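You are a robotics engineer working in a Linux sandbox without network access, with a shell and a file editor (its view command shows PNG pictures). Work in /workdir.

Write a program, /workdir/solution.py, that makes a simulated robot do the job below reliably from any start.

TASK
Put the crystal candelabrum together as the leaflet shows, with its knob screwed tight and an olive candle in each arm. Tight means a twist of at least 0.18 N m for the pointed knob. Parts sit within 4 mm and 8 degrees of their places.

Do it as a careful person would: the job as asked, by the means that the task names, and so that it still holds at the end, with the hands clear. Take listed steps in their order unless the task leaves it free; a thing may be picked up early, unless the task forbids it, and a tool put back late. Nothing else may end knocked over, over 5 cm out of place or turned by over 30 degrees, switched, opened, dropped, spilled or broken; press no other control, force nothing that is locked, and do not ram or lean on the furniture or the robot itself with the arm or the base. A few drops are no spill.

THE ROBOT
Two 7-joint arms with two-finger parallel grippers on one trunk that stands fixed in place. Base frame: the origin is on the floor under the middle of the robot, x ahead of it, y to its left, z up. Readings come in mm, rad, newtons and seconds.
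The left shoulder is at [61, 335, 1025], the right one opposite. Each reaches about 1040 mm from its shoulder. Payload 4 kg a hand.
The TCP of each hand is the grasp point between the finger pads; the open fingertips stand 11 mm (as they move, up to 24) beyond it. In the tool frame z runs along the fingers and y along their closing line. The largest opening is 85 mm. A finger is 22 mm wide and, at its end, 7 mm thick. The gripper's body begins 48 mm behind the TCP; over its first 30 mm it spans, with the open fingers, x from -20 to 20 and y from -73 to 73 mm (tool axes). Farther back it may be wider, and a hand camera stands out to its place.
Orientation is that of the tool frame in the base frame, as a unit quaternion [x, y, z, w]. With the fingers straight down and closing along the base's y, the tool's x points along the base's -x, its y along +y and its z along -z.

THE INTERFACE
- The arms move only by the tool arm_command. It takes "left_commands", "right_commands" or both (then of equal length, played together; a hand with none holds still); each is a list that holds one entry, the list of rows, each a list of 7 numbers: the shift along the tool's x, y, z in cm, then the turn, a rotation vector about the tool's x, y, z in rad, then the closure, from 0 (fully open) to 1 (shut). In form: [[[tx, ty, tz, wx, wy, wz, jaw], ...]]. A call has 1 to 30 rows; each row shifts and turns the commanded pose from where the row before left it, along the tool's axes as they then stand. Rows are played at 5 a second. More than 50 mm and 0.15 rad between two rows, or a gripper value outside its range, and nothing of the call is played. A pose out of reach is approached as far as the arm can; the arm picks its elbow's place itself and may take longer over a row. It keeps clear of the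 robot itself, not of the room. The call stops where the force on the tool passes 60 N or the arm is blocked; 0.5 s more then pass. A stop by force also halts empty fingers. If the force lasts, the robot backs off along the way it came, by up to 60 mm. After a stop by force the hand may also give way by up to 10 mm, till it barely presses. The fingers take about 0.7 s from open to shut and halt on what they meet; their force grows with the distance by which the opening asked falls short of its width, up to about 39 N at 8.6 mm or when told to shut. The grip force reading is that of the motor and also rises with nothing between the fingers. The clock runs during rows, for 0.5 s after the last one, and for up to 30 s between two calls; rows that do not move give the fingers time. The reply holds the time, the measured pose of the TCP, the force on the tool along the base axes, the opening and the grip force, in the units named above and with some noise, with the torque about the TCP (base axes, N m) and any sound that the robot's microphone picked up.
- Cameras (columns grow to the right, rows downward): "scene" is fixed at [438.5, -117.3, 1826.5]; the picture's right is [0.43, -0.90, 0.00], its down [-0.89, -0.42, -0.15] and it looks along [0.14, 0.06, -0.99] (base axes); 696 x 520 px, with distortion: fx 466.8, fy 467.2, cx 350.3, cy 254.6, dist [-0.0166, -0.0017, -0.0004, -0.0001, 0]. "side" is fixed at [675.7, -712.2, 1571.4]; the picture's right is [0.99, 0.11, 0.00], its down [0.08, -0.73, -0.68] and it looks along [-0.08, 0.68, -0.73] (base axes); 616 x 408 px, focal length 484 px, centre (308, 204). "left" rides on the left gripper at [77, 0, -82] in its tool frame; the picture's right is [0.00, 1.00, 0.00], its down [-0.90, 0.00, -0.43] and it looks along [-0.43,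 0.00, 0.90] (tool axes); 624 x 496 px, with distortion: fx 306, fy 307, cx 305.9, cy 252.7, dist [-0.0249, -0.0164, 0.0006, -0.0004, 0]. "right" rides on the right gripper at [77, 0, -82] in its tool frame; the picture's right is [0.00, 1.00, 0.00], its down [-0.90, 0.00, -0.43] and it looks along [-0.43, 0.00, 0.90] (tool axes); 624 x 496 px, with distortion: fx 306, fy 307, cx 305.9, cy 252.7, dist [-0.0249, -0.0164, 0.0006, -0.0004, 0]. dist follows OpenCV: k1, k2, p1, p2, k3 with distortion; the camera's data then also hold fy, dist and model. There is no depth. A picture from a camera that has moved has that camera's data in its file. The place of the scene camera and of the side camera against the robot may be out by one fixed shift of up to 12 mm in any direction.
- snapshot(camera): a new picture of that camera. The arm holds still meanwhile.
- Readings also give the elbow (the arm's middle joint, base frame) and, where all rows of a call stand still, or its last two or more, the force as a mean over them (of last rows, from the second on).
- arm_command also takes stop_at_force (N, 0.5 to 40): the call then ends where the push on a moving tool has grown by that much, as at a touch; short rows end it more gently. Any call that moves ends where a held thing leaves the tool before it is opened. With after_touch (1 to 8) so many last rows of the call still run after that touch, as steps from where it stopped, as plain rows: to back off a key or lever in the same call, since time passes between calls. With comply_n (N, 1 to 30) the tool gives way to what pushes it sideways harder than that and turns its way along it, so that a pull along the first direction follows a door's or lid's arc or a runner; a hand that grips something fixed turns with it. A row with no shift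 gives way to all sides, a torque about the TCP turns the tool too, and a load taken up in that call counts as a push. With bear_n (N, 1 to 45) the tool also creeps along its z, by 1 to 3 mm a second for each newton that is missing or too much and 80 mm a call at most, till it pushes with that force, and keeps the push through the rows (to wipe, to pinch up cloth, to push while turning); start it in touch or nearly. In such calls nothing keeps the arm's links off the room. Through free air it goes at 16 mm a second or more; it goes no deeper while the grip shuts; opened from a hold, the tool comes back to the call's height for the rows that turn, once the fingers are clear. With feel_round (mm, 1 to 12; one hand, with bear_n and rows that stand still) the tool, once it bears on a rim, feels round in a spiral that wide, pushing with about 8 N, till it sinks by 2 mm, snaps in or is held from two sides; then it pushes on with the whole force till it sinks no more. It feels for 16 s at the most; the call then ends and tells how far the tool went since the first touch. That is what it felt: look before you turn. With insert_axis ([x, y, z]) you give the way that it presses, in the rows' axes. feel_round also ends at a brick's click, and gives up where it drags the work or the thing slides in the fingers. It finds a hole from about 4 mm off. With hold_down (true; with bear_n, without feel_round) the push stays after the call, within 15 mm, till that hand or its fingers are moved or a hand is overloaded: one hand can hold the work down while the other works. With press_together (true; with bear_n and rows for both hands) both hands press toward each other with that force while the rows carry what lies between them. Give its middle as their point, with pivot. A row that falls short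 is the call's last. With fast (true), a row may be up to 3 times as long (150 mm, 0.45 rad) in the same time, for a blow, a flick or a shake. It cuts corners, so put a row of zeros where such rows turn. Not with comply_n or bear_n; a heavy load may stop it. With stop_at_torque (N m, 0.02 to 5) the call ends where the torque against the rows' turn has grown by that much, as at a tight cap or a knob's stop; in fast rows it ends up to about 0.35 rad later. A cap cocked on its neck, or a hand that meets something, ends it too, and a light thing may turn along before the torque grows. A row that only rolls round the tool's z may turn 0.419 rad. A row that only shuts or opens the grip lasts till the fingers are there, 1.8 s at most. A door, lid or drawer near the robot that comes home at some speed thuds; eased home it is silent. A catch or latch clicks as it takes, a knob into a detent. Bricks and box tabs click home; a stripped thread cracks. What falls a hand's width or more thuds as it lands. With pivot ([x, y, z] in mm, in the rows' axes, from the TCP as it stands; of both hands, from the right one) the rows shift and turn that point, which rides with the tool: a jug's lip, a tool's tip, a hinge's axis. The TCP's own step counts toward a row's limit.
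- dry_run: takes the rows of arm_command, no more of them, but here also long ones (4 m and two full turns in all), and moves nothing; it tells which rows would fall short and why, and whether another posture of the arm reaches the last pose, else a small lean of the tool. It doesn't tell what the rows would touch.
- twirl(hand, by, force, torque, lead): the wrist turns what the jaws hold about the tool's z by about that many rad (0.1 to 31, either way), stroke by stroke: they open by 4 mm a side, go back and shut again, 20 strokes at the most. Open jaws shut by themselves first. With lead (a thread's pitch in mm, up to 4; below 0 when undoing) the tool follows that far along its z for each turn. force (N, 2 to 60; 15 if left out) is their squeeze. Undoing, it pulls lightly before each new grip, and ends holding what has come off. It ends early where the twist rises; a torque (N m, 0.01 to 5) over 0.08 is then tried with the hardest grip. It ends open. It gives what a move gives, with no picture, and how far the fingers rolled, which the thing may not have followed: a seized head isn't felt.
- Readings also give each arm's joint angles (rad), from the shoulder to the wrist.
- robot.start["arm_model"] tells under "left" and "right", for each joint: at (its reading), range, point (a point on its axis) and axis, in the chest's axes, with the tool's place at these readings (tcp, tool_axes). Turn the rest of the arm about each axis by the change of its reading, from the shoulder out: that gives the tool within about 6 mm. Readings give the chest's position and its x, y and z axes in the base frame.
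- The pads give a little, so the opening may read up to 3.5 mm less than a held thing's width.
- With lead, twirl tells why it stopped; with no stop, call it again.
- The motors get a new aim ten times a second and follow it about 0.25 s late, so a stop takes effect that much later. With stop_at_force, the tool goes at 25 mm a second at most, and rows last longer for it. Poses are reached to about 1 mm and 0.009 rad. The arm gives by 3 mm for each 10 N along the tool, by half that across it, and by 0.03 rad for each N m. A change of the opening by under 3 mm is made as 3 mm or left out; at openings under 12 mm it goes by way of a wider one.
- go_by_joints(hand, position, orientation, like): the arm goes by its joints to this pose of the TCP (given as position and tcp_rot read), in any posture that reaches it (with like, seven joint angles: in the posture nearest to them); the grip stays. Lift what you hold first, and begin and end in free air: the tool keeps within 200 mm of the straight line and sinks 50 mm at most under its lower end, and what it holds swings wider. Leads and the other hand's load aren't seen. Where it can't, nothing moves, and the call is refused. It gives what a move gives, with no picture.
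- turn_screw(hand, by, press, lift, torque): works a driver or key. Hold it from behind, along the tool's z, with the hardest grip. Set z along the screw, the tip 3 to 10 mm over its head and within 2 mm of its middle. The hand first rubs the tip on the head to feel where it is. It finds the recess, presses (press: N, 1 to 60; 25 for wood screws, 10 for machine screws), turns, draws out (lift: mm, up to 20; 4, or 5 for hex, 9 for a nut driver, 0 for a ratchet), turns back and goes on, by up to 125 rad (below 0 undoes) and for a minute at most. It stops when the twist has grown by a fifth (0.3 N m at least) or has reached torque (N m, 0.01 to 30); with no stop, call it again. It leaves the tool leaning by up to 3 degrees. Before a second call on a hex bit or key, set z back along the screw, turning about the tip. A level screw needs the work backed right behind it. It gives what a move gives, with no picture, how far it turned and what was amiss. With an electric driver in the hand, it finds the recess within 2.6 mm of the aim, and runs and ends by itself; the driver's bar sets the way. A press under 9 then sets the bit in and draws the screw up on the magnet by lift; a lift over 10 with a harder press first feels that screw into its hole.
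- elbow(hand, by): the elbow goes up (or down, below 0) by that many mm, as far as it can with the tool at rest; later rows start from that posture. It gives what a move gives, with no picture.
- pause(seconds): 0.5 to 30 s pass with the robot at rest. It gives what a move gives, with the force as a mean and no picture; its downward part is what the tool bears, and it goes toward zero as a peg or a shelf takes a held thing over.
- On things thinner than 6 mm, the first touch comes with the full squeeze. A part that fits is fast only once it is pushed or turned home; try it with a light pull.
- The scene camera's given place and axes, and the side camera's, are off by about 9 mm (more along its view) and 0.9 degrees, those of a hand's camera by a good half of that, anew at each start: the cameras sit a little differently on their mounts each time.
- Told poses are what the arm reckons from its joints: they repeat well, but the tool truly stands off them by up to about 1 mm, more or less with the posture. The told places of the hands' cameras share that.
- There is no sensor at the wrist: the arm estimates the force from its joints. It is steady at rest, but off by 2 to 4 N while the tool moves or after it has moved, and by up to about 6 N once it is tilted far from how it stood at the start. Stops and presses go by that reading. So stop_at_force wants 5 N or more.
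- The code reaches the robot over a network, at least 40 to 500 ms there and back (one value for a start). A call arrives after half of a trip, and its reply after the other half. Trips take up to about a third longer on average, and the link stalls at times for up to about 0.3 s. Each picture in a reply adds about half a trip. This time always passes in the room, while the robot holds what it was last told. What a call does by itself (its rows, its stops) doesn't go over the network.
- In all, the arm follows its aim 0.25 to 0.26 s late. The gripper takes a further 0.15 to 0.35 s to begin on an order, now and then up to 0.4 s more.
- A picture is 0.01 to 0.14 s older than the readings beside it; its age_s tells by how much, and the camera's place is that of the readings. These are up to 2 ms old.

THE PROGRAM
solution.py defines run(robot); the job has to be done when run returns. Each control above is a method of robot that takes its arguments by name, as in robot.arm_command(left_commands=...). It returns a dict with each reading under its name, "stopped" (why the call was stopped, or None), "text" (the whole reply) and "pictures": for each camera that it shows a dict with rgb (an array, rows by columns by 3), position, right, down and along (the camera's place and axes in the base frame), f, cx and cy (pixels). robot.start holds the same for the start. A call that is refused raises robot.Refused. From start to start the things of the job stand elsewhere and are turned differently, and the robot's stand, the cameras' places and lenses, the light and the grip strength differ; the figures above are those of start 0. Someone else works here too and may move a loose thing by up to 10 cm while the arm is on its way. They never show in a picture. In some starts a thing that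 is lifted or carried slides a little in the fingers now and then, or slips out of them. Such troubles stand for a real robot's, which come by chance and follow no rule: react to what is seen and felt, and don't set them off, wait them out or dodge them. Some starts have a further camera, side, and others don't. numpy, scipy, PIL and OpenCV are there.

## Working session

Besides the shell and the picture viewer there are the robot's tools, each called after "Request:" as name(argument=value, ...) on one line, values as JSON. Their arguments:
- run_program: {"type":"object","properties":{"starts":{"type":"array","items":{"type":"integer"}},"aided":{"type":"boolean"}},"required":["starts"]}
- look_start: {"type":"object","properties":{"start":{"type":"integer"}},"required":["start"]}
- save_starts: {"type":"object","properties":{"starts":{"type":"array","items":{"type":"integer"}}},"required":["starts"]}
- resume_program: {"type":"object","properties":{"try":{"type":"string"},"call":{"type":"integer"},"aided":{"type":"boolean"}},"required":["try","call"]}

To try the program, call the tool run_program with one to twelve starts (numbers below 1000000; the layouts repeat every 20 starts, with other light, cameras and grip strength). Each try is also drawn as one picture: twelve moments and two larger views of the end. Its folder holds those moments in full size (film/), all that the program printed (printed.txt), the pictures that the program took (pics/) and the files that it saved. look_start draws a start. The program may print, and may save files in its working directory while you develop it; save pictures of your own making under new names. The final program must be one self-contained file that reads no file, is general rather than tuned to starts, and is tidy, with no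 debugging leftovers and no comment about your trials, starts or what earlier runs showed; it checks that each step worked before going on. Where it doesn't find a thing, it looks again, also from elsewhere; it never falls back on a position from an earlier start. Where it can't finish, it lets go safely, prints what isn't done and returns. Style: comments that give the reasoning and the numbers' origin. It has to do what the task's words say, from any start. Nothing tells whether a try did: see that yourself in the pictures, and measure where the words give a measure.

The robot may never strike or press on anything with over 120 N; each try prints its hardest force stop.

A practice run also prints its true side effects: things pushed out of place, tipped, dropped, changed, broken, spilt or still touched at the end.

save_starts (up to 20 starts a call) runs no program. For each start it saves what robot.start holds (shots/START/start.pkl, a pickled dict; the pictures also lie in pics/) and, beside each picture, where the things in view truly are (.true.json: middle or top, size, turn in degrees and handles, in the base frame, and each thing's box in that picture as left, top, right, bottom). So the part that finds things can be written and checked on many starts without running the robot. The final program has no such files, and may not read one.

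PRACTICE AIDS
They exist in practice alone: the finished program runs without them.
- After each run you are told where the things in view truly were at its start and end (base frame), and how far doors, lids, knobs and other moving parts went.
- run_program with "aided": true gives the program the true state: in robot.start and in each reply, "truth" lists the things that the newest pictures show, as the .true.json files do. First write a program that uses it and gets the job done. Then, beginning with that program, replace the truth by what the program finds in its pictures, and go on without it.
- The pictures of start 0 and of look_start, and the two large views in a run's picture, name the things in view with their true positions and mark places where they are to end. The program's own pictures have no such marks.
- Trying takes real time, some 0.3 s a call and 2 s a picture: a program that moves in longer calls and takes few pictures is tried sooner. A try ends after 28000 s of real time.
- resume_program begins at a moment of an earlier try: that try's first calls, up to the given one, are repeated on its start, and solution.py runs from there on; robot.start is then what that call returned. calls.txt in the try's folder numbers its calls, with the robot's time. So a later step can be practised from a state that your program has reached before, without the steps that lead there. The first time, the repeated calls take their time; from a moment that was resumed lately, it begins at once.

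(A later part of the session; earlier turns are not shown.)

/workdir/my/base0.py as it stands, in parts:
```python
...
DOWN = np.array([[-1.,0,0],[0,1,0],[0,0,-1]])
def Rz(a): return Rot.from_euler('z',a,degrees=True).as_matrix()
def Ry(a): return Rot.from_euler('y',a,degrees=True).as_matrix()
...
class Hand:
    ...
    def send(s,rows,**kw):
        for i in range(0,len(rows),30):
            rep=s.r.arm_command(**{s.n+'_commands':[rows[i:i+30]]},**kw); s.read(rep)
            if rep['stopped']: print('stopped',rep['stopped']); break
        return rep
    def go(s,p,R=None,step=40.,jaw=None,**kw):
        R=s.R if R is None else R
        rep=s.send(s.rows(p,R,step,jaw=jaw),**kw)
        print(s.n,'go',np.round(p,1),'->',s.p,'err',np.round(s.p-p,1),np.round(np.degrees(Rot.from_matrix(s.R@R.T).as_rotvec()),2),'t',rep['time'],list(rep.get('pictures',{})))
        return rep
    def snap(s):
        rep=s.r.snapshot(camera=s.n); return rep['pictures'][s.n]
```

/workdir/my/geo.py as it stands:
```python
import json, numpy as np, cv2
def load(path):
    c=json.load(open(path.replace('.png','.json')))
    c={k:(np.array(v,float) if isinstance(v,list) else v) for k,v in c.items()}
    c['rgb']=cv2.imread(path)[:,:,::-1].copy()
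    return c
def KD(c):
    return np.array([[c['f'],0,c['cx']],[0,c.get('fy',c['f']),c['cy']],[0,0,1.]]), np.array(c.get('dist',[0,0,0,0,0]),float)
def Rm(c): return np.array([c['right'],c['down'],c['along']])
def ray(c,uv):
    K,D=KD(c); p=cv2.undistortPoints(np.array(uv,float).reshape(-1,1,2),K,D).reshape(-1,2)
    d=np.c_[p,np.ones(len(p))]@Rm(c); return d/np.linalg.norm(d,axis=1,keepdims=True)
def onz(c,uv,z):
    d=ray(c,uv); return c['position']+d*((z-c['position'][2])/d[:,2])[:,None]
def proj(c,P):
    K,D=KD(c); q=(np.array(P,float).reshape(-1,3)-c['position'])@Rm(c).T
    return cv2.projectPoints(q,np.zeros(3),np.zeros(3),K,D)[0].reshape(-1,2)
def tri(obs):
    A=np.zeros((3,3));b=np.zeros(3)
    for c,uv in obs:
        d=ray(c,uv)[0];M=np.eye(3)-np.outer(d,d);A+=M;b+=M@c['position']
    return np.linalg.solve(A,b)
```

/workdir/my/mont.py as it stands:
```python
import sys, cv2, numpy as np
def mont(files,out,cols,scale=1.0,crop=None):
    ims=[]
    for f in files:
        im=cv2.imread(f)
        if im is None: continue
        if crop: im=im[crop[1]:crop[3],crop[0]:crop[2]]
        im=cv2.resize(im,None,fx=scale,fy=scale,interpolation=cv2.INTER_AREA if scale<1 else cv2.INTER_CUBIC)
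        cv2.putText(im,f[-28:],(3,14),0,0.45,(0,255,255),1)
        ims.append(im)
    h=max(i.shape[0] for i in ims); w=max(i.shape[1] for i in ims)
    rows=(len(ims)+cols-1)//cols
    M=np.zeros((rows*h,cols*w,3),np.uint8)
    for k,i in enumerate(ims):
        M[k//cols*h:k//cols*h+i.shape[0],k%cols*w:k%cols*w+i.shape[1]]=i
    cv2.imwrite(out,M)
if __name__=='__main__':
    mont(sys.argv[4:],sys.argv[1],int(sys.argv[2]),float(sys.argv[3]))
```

View /workdir/my/a.png

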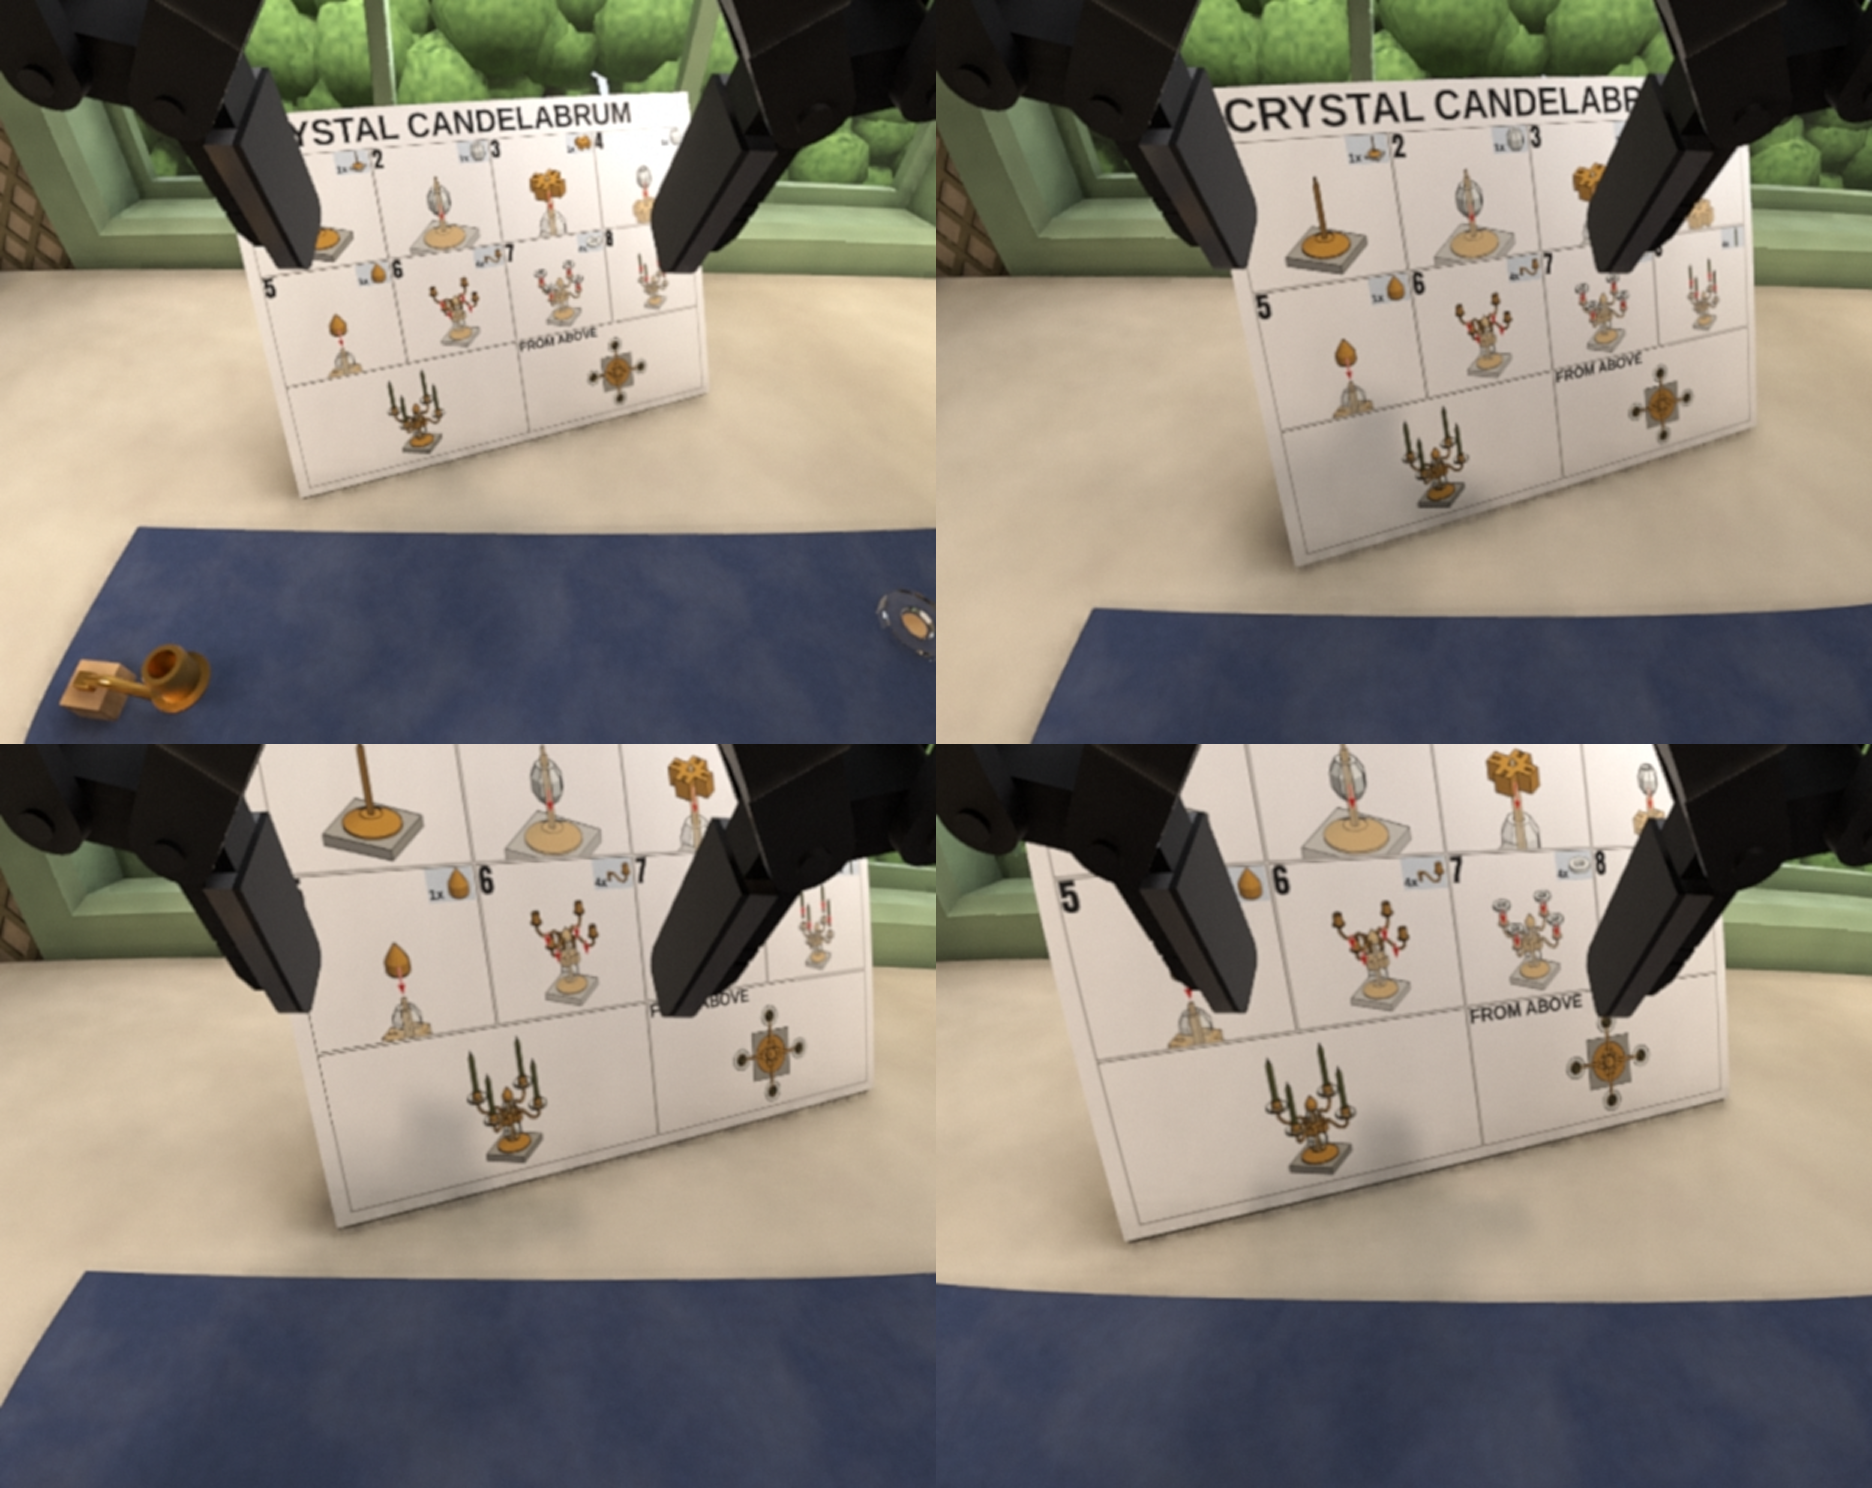

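View /workdir/my/b.png

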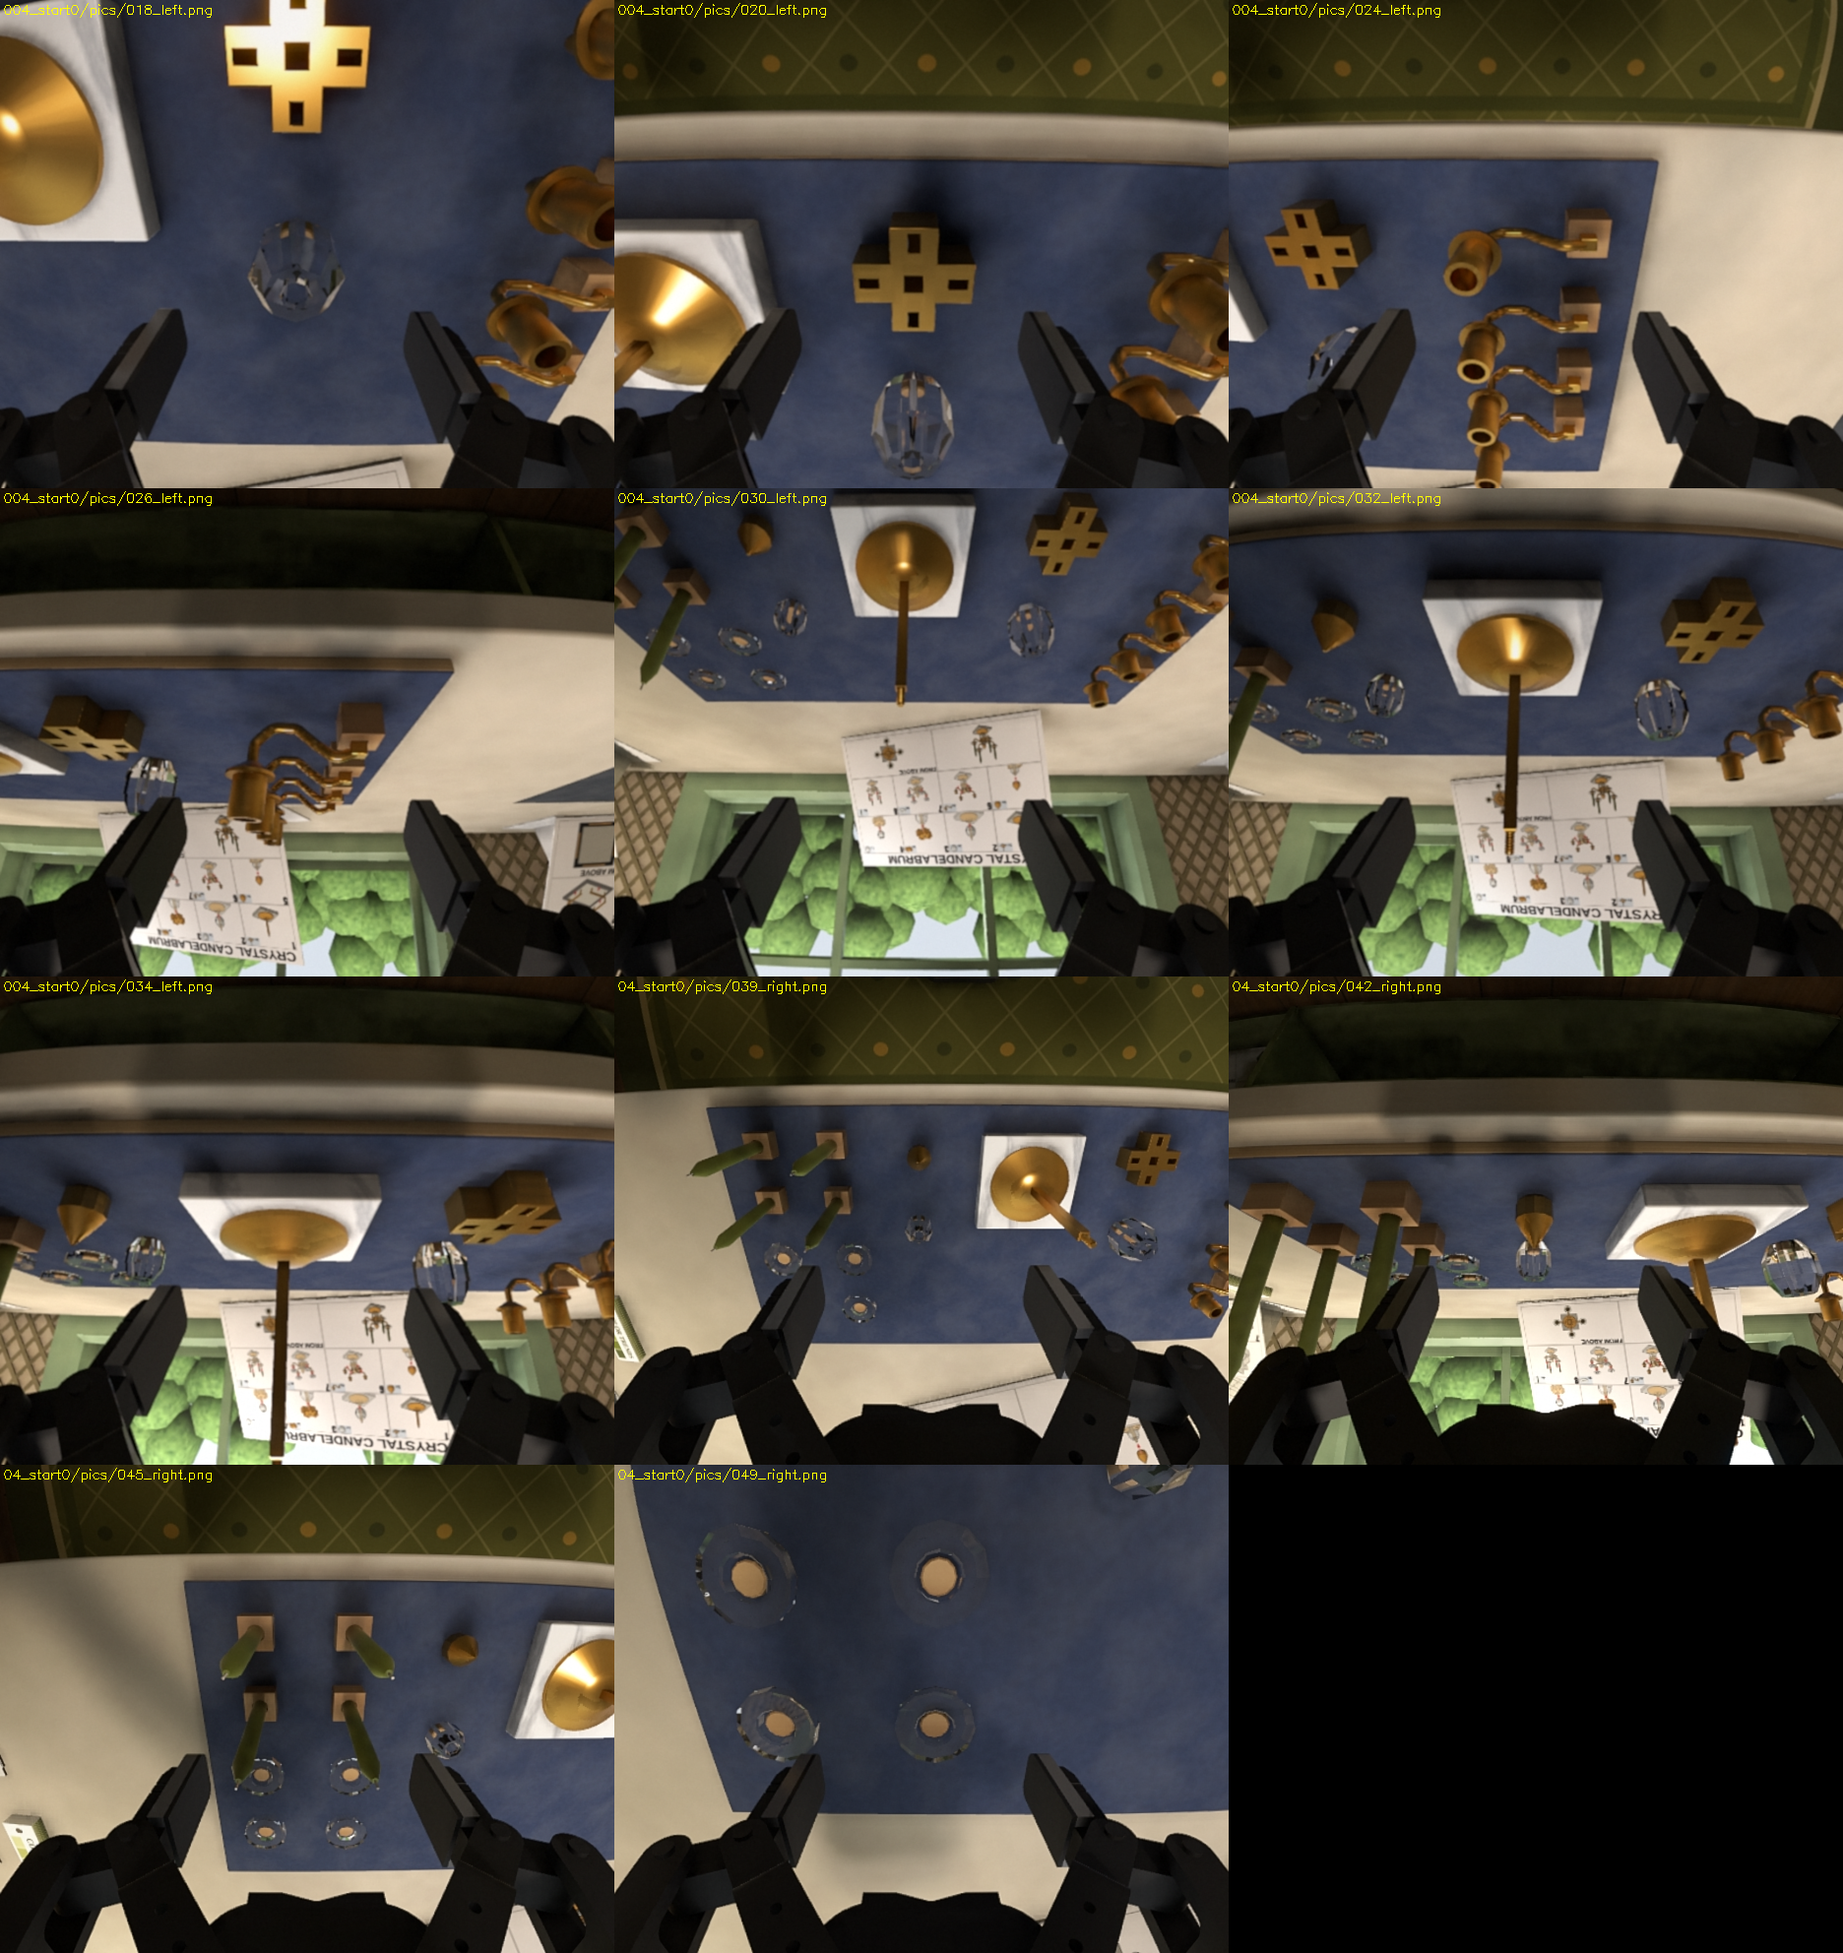

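```bash
cd /workdir
cat > my/zoom.py <<'E'
import cv2,numpy as np,sys
def zoom(f,x0,y0,x1,y1,s,gain=1.0):
    im=cv2.imread(f) if isinstance(f,str) else f
    M=np.array([[s,0,-x0*s],[0,s,-y0*s]],float)
    o=cv2.warpAffine(im,M,(int((x1-x0)*s),int((y1-y0)*s)),flags=cv2.INTER_CUBIC)
    o=np.clip(255*(o/255.)**(1/gain),0,255).astype(np.uint8)
    for x in range(int(np.ceil(x0/10)*10),x1,10):
        cv2.line(o,(int((x-x0)*s),0),(int((x-x0)*s),6),(0,255,0)); 
        if x%20==0: cv2.putText(o,str(x),(int((x-x0)*s)-10,18),0,0.4,(0,255,0))
    for y in range(int(np.ceil(y0/10)*10),y1,10):
        cv2.line(o,(0,int((y-y0)*s)),(6,int((y-y0)*s)),(0,255,0)); 
        if y%20==0: cv2.putText(o,str(y),(8,int((y-y0)*s)+4),0,0.4,(0,255,0))
    return o
def tile(ims,cols):
    h=max(i.shape[0] for i in ims); w=max(i.shape[1] for i in ims)
    rows=(len(ims)+cols-1)//cols
    M=np.zeros((rows*h,cols*w,3),np.uint8)
    for k,i in enumerate(ims): M[k//cols*h:k//cols*h+i.shape[0],k%cols*w:k%cols*w+i.shape[1]]=i
    return M
E
python3 - <<'E'
import sys; sys.path.insert(0,'my')
from zoom import *
P='runs/004_start0/pics/'
cv2.imwrite('my/a.png',tile([zoom(P+'026_left.png',220,205,400,365,3.5,1.3),zoom(P+'024_left.png',210,190,390,350,3.5,1.3),zoom(P+'020_left.png',230,205,380,345,4,1.3),zoom(P+'032_left.png',250,310,330,385,7.5,1.3),zoom(P+'042_right.png',255,210,365,315,5.5,1.3),zoom(P+'020_left.png',240,370,370,495,4.5,1.3)],3))
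E
```

```text
(no output)
```

View /workdir/my/a.png

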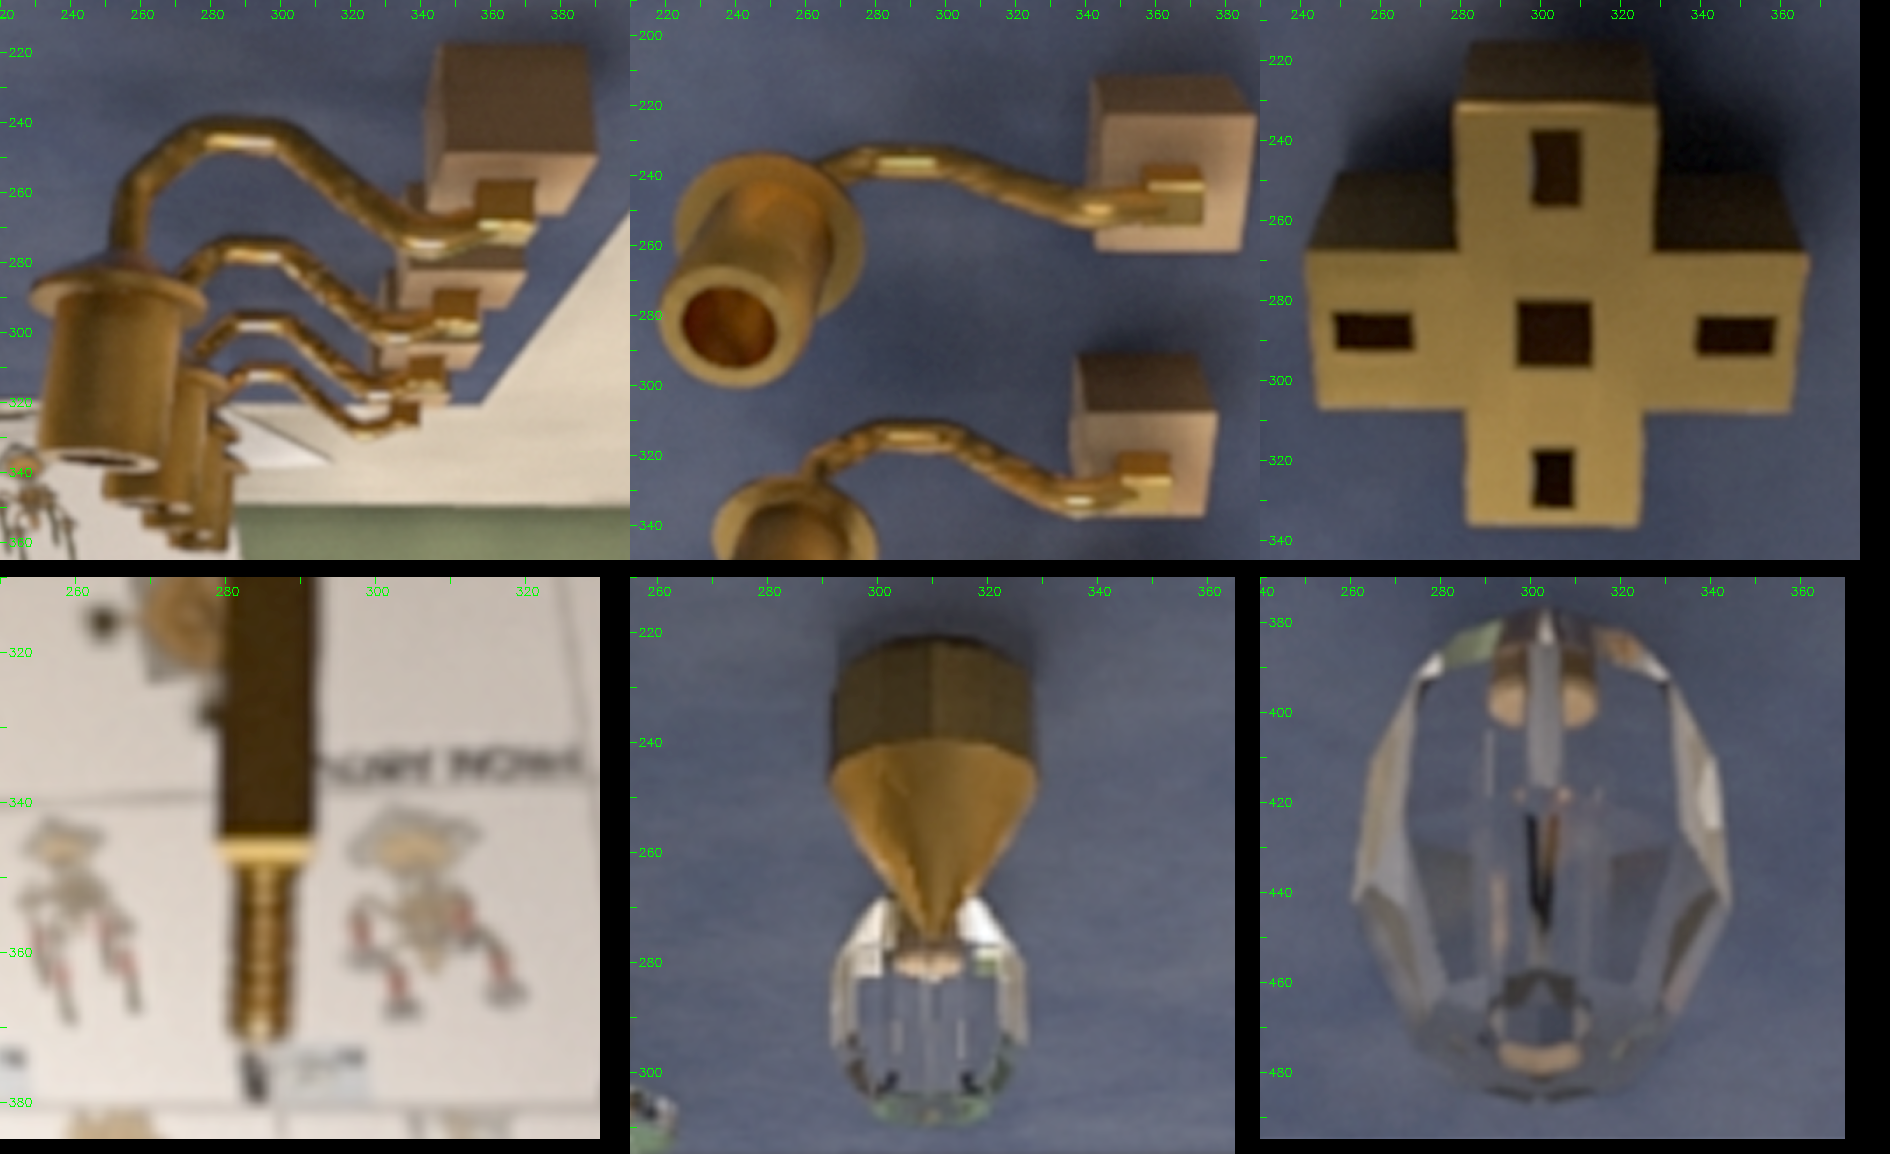

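```bash
cd /workdir; cat > my/ba.py <<'E'
import sys; sys.path.insert(0,'my')
from geo import *
from scipy.spatial.transform import Rotation as Rot
from scipy.optimize import least_squares
def feats(c):
    g=cv2.cvtColor(c['rgb'],cv2.COLOR_RGB2GRAY)
    g=(255*(g/255.)**0.6).astype(np.uint8)
    s=cv2.SIFT_create(3000,contrastThreshold=0.012,enable_precise_upscale=True)
    k,d=s.detectAndCompute(g,None)
    uv=np.array([p.pt for p in k]); sz=np.array([p.size for p in k])
    K,D=KD(c); n=cv2.undistortPointsIter(uv.reshape(-1,1,2),K,D,None,None,(3,30,1e-6)).reshape(-1,2)
    ok=(uv[:,1]<295)|((abs(uv[:,0]-306)<95)&(uv[:,1]<420))
    ok&=sz<9
    return np.c_[n,np.ones(len(n))][ok],d[ok]
def corrected(c,m):
    R=Rm(c); R2=Rot.from_rotvec(m[:3]).as_matrix()@R
    o=dict(c); o['right'],o['down'],o['along']=R2; o['position']=c['position']+R.T@m[3:6]; return o
def calib(cs,verbose=True):
    F=[feats(c) for c in cs]; M=[]
    bf=cv2.BFMatcher()
    for i in range(len(cs)):
        for j in range(i+1,len(cs)):
            mm=[a for a,b in bf.knnMatch(F[i][1],F[j][1],k=2) if a.distance<0.7*b.distance]
            if len(mm)>5: M.append((i,j,F[i][0][[a.queryIdx for a in mm]],F[j][0][[a.trainIdx for a in mm]]))
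    def res(m):
        cc=[corrected(c,m) for c in cs]; out=[]
        for i,j,a,b in M:
            A=a@Rm(cc[i]);B=b@Rm(cc[j]);t=cc[j]['position']-cc[i]['position']
            e=np.einsum('ij,ij->i',np.cross(A,B),np.tile(t,(len(A),1)))
            out.append(306*e/np.sqrt((np.cross(t,A)**2).sum(1)+(np.cross(t,B)**2).sum(1)))
        return np.concatenate(out)
    m=np.zeros(6)
    for sc in (4,1.5,0.7):
        m=least_squares(res,m,loss='cauchy',f_scale=sc,x_scale=[.01]*3+[3]*3).x
    r=res(m)
    if verbose: print(len(r),'inl',(abs(r)<1.5).sum(),'med',np.median(abs(r)).round(3),np.degrees(m[:3]).round(2),m[3:].round(2))
    return m
if __name__=='__main__':
    import glob
    for h in ('left','right'):
        cs=[load(f) for f in sorted(glob.glob(sys.argv[1]+f'/pics/*_{h}.png'))]
        m=calib(cs); np.save(f'my/m_{h}.npy',m)
E
python3 my/ba.py runs/004_start0; python3 - <<'E'
import sys; sys.path.insert(0,'my')
from ba import *
np.set_printoptions(suppress=True,precision=1)
P='runs/004_start0/pics/'
m=np.load('my/m_left.npy')
L=lambda n: corrected(load(P+f'{n:03d}_left.png'),m)
c=L(20)
print('hub outline',onz(c,[(278.3,230.5),(329.7,231),(241,267.5),(367,268.5),(244.5,306.5),(362.5,308),(281.5,335.8),(325,336.3)],767))
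print('hole',onz(c,[(294,280),(313,280.2),(294.3,296.5),(313,296.6)],767))
print('slots',onz(c,[(297.8,237.3),(310.2,256.7),(248,283),(268.3,292.5),(339,284.3),(358.7,293.7),(298,317.3),(308.5,332)],767))
E
```

```text
6311 inl 4100 med 0.336 [0.58 0.24 0.65] [11.23 -0.16  1.14]
358 inl 60 med 37.042 [-0.35  1.77  1.48] [4201.47  -21.49   62.12]
hub outline [[547.2 123.4 767. ]
 [547.2 145.8 767. ]
 [565.7 105.5 767. ]
 [565.5 163.8 767. ]
 [587.5 105.5 767. ]
 [587.6 163.7 767. ]
 [605.6 123.3 767. ]
 [605.6 145.8 767. ]]
hole [[572.1 130.  767. ]
 [572.1 139.  767. ]
 [581.3 130.1 767. ]
 [581.2 139.1 767. ]]
slots [[550.3 131.9 767. ]
 [559.8 137.5 767. ]
 [574.  108.2 767. ]
 [579.2 117.6 767. ]
 [574.1 151.3 767. ]
 [579.3 161.1 767. ]
 [593.7 131.8 767. ]
 [602.9 137.2 767. ]]
```

```bash
cd /workdir; cat my/base0.py > solution.py; cat >> solution.py <<'E'
np.set_printoptions(suppress=True,precision=2)
def lookat(h,tgt,dist,yaw,pitch):
    # camera axis 'pitch' degrees off vertical
    R=Rz(yaw)@Ry(25.4-pitch)@DOWN
    along=R@np.array([-.43,0,.903]); cam=np.array(tgt)-dist*along
    h.go(cam-R@np.array([77,0,-82.]),R); h.snap(); print('   j',h.rep[h.n+'_joint angles'])
def run(robot):
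    L=Hand(robot,'left'); R=Hand(robot,'right')
    R.go([400,-400,1050],DOWN)
    L.go([600,150,1000],DOWN)
    for i in range(3):
        r=L.send([[0,0,0,0,0,0,0]]); print(L.p,r['left_tcp_rot'],r['left_force'],r['time'])
    for d in (0.03,0.03,0.03,-0.05,-0.05,0.1):
        r=L.send([[d,d,d,0,0,0,0]]); print(d,L.p,r['left_tcp_rot'],r['left_force'],r['time'])
    L.go([650,450,900],DOWN)
    for j in (0,0.2,0.4,0.6,0.8,0.9,1.0,0.5,0):
        r=L.send([[0,0,0,0,0,0,j]]); print(j,r['left_finger_gap'],r['left_gripper_force'],r['time']); L.snap()
    L.go([600,150,1000],DOWN)
    for yaw,pitch in ((0,35),(0,10),(45,25),(90,25),(90,10),(135,25),(180,25),(180,10),(225,25),(270,25)):
        lookat(L,[620,100,760],360,yaw,pitch)
    L.go([500,200,1050],Rz(135)@DOWN);L.go([400,400,1050],DOWN)
    R.go([600,-150,1000],DOWN)
    for yaw,pitch in ((0,35),(0,10),(-45,25),(-90,25),(-90,10),(-135,25),(-180,25),(-180,10),(-225,25),(-270,25)):
        lookat(R,[620,-130,760],360,yaw,pitch)
    robot.snapshot(camera='side')
E
```

```text
(no output)
```

Request:
run_program(starts=[0])

```text
start 0: the program ran to its end; ended at 84 s after 75 calls; force stops 0; side effects: none; picture: runs/005_start0/film.png
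truly, at the start (base frame, mm): large crystal bead middle [670.0, 125.0, 771.0], turned -90.0 degrees; small crystal bead middle [660.0, -135.0, 763.0], turned -90.0 degrees; slotted hub middle [575.0, 125.0, 756.0], turned -90.0 degrees; candle arm middle [751.0, 266.0, 781.0], turned -90.0 degrees; candle arm middle [689.0, 266.0, 781.0], turned -90.0 degrees; candle arm middle [627.0, 266.0, 781.0], turned -90.0 degrees; candle arm middle [565.0, 266.0, 781.0], turned -90.0 degrees; crystal drip ring middle [710.0, -220.0, 750.0], turned -90.0 degrees; crystal drip ring middle [710.0, -315.0, 750.0], turned -90.0 degrees; crystal drip ring middle [792.0, -220.0, 750.0], turned -90.0 degrees; crystal drip ring middle [792.0, -315.0, 750.0], turned -90.0 degrees; olive candle middle [560.0, -230.0, 807.0], turned -90.0 degrees; olive candle middle [560.0, -310.0, 807.0], turned -90.0 degrees; olive candle middle [625.0, -230.0, 807.0], turned -90.0 degrees; olive candle middle [625.0, -310.0, 807.0], turned -90.0 degrees; pointed knob middle [575.0, -135.0, 763.0], turned -90.0 degrees
truly, at the end (base frame, mm): large crystal bead middle [670.0, 125.0, 771.0], turned -90.0 degrees; small crystal bead middle [660.0, -135.0, 763.0], turned -90.0 degrees; slotted hub middle [575.0, 125.0, 756.0], turned -90.0 degrees; candle arm middle [751.0, 266.0, 781.0], turned -90.0 degrees; candle arm middle [689.0, 266.0, 781.0], turned -90.0 degrees; candle arm middle [627.0, 266.0, 781.0], turned -90.0 degrees; candle arm middle [565.0, 266.0, 781.0], turned -90.0 degrees; crystal drip ring middle [710.0, -220.0, 750.0], turned -90.0 degrees; crystal drip ring middle [710.0, -315.0, 750.0], turned -90.0 degrees; crystal drip ring middle [792.0, -220.0, 750.0], turned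 -90.0 degrees; crystal drip ring middle [792.0, -315.0, 750.0], turned -90.0 degrees; olive candle middle [560.0, -230.0, 807.0], turned -90.0 degrees; olive candle middle [560.0, -310.0, 807.0], turned -90.0 degrees; olive candle middle [625.0, -230.0, 807.0], turned -90.0 degrees; olive candle middle [625.0, -310.0, 807.0], turned -90.0 degrees; pointed knob middle [575.0, -135.0, 763.0], turned -90.0 degrees
06 -0.23] t 42.4 []
   j [0.344, 1.103, -0.024, 0.152, 0.026, 1.88, -0.344]
left go [ 630.5  100.  1015. ] -> [ 630.3  100.4 1015. ] err [-0.2  0.4 -0. ] [-0.02  0.11  0.11] t 44.6 []
   j [0.436, 0.583, 0.0, 1.187, 0.124, 1.131, -0.476]
left go [ 673.8  153.8 1003.6] -> [ 673.4  154.  1004.9] err [-0.4  0.2  1.3] [-0.11 -0.14 -0.23] t 47.3 []
   j [0.318, 0.871, 0.129, 0.641, -0.094, 1.628, -1.021]
left go [ 620.   176.1 1003.6] -> [ 619.9  174.9 1003.3] err [-0.1 -1.2 -0.3] [ 0.09 -0.16  0.4 ] t 49.3 []
   j [0.405, 0.696, 0.291, 1.002, -0.178, 1.466, -1.737]
left go [ 500  200 1050] -> [ 500.7  201.2 1051.2] err [0.7 1.2 1.2] [-0.08  0.41 -0.03] t 53.6 []
left go [ 400  400 1050] -> [ 400.4  400.6 1049.9] err [ 0.4  0.6 -0.1] [ 0.23 -0.11 -0.11] t 58.2 []
right go [ 600 -150 1000] -> [ 600.9 -151.2  998.2] err [ 0.9 -1.2 -1.8] [0. 0. 0.] t 61.3 []
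right go [ 502.8 -130.   986.7] -> [ 503.9 -129.1  986.8] err [1.1 0.9 0.1] [-0.2   0.08 -0.36] t 63.3 []
   j [-0.131, 0.546, -0.951, 1.583, 0.606, 1.157, 2.187]
right go [ 609.5 -130.  1015. ] -> [ 608.3 -129.9 1014.5] err [-1.2  0.1 -0.5] [-0.21 -0.11  0.14] t 66.1 []
   j [0.187, 1.061, -0.82, 0.372, 0.586, 2.049, 2.635]
right go [ 566.2  -76.2 1003.6] -> [ 566.1  -76.1 1004. ] err [-0.1  0.1  0.4] [0.25 0.11 0.08] t 68.2 []
   j [0.182, 0.728, -0.614, 1.045, 0.384, 1.475, 1.655]
right go [ 620.   -53.9 1003.6] -> [ 620.3  -54.5 1004. ] err [ 0.3 -0.6  0.4] [0.01 0.08 0.  ] t 70.2 []
   j [0.321, 0.859, -0.412, 0.721, 0.302, 1.6, 0.983]
right go [ 620.  -119.5 1015. ] -> [ 619.2 -118.6 1014.2] err [-0.8  0.9 -0.8] [-0.37 -0.26  0.13] t 72.2 []
   j [-0.012, 0.73, -0.546, 1.018, 0.117, 1.363, 1.162]
right go [ 673.8  -76.2 1003.6] -> [ 673.9  -76.9 1003.9] err [ 0.1 -0.7  0.3] [0.12 0.2  0.03] t 74.9 []
   j [0.349, 1.016, -0.232, 0.358, 0.195, 1.773, 0.354]
right go [ 696.1 -130.  1003.6] -> [ 696.3 -130.2 1004. ] err [ 0.2 -0.2  0.4] [-0.11 -0.06 -0.34] t 76.9 []
   j [0.283, 1.023, -0.14, 0.333, 0.126, 1.782, -0.333]
right go [ 630.5 -130.  1015. ] -> [ 630.4 -129.8 1015.3] err [-0.1  0.2  0.3] [ 0.33 -0.    0.16] t 79.4 []
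   j [0.309, 0.559, -0.134, 1.239, 0.194, 1.107, -0.478]
right go [ 673.8 -183.8 1003.6] -> [ 674.1 -183.5 1003.5] err [ 0.3  0.3 -0.1] [ 0.15 -0.04 -0.18] t 81.4 []
   j [0.241, 0.848, 0.021, 0.691, -0.012, 1.599, -1.014]
right go [ 620.  -206.1 1003.6] -> [ 620.  -206.2 1002.7] err [ 0.  -0.1 -0.9] [-0.33  0.24  0.08] t 83.5 []
   j [0.29, 0.677, 0.148, 1.026, -0.082, 1.45, -1.731]
```

```bash
cd /workdir; head -24 runs/005_start0/printed.txt; ls runs/005_start0/pics | grep png | tr '\n' ' '; python3 - <<'E'
import sys,glob; sys.path.insert(0,'my')
from ba import *
for h in ('left','right'):
    fs=sorted(glob.glob(f'runs/005_start0/pics/*_{h}.png'))[-10:]
    cs=[load(f) for f in fs]
    m=calib(cs); np.save(f'my/m_{h}.npy',m)
    calib(cs[::2]); calib(cs[1::2])
E
python3 my/mont.py my/a.png 3 0.8 $(ls runs/005_start0/pics/*left.png | sed -n '2p;4p;6p;8p;13p;17p') $(ls runs/005_start0/pics/*right.png | sed -n '5p;8p') $(ls runs/005_start0/pics/*side.png | tail -1)
```

```text
right go [ 400 -400 1050] -> [ 399.9 -400.2 1050.9] err [-0.1 -0.2  0.9] [0.23 0.   0.11] t 2.2 []
left go [ 600  150 1000] -> [600.3 149.6 999.7] err [ 0.3 -0.4 -0.3] [0.   0.23 0.  ] t 3.9 []
[599.6 149.9 999.6] [0.0, 1.0, 0.0, 0.0] [-0.2, 0.7, -0.4] 4.7
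[599.6 149.9 999.8] [0.0, 1.0, 0.0, 0.0] [-0.2, 0.8, -0.4] 5.5
[599.6 149.9 999.7] [0.0, 1.0, 0.0, 0.0] [-0.2, 0.8, -0.4] 6.3
0.03 [599.6 149.9 999.7] [0.0, 1.0, 0.0, 0.0] [-0.1, 0.8, -0.4] 7.1
0.03 [599.1 151.  999.4] [0.0, 1.0, 0.0, 0.0] [1.0, 0.8, 1.1] 7.9
0.03 [599.1 150.9 998.7] [0.0, 1.0, 0.0, 0.0] [0.5, 0.0, 0.7] 8.7
-0.05 [599.6 150.  999.6] [0.0, 1.0, 0.0, 0.0] [0.7, 0.6, 2.0] 9.5
-0.05 [ 600.2  149.4 1000.3] [0.0, 1.0, 0.0, 0.0] [0.3, 2.0, 1.6] 10.3
0.1 [599.6 150.6 998.5] [0.0, 1.0, 0.0, 0.0] [0.7, 1.5, 1.1] 11.2
left go [650 450 900] -> [649.4 450.5 900.8] err [-0.6  0.5  0.8] [-0.11  0.11  0.  ] t 13.4 []
0 85.3 0.1 14.2
0.2 68.4 0.0 15.6
0.4 51.1 0.1 16.9
0.6 34.6 0.1 18.3
0.8 17.3 0.0 20.0
0.9 8.6 0.2 21.2
1.0 0.0 31.3 22.6
0.5 43.2 0.0 24.2
0 85.3 0.0 25.8
left go [ 600  150 1000] -> [600.  149.6 999.2] err [ 0.  -0.4 -0.8] [0.23 0.   0.11] t 28.4 []
left go [502.8 100.  986.7] -> [502.8 100.  986.6] err [ 0.   0.  -0.1] [-0.45 -0.16 -0.15] t 29.7 []
   j [0.091, 0.478, -0.66, 1.555, 0.438, 1.093, 2.286]
000_left.png 000_right.png 000_scene.png 000_side.png 016_left.png 018_left.png 021_left.png 023_left.png 025_left.png 027_left.png 030_left.png 032_left.png 034_left.png 038_left.png 040_left.png 043_left.png 045_left.png 047_left.png 050_left.png 052_left.png 054_left.png 057_left.png 059_left.png 066_right.png 068_right.png 071_right.png 073_right.png 075_right.png 078_right.png 080_right.png 082_right.png 085_right.png 087_right.png 088_side.png 2466 inl 811 med 15.664 [0.59 0.11 0.53] [ 2.16 -1.83  9.36]
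472 inl 93 med 35.441 [0.69 0.28 0.13] [  3.7   -2.05 -40.72]
579 inl 219 med 11.082 [ 0.55 -0.08  1.01] [  1.18  -1.81 -25.55]
2390 inl 508 med 29.154 [-0.02  0.24 -0.14] [-2.49  5.67  3.64]
452 inl 72 med 36.452 [ 3.97 -3.74 12.61] [-36.04 -20.01 -93.62]
603 inl 54 med 27.61 [-1.25 -4.29  9.79] [ -1.95   2.96 336.35]
```

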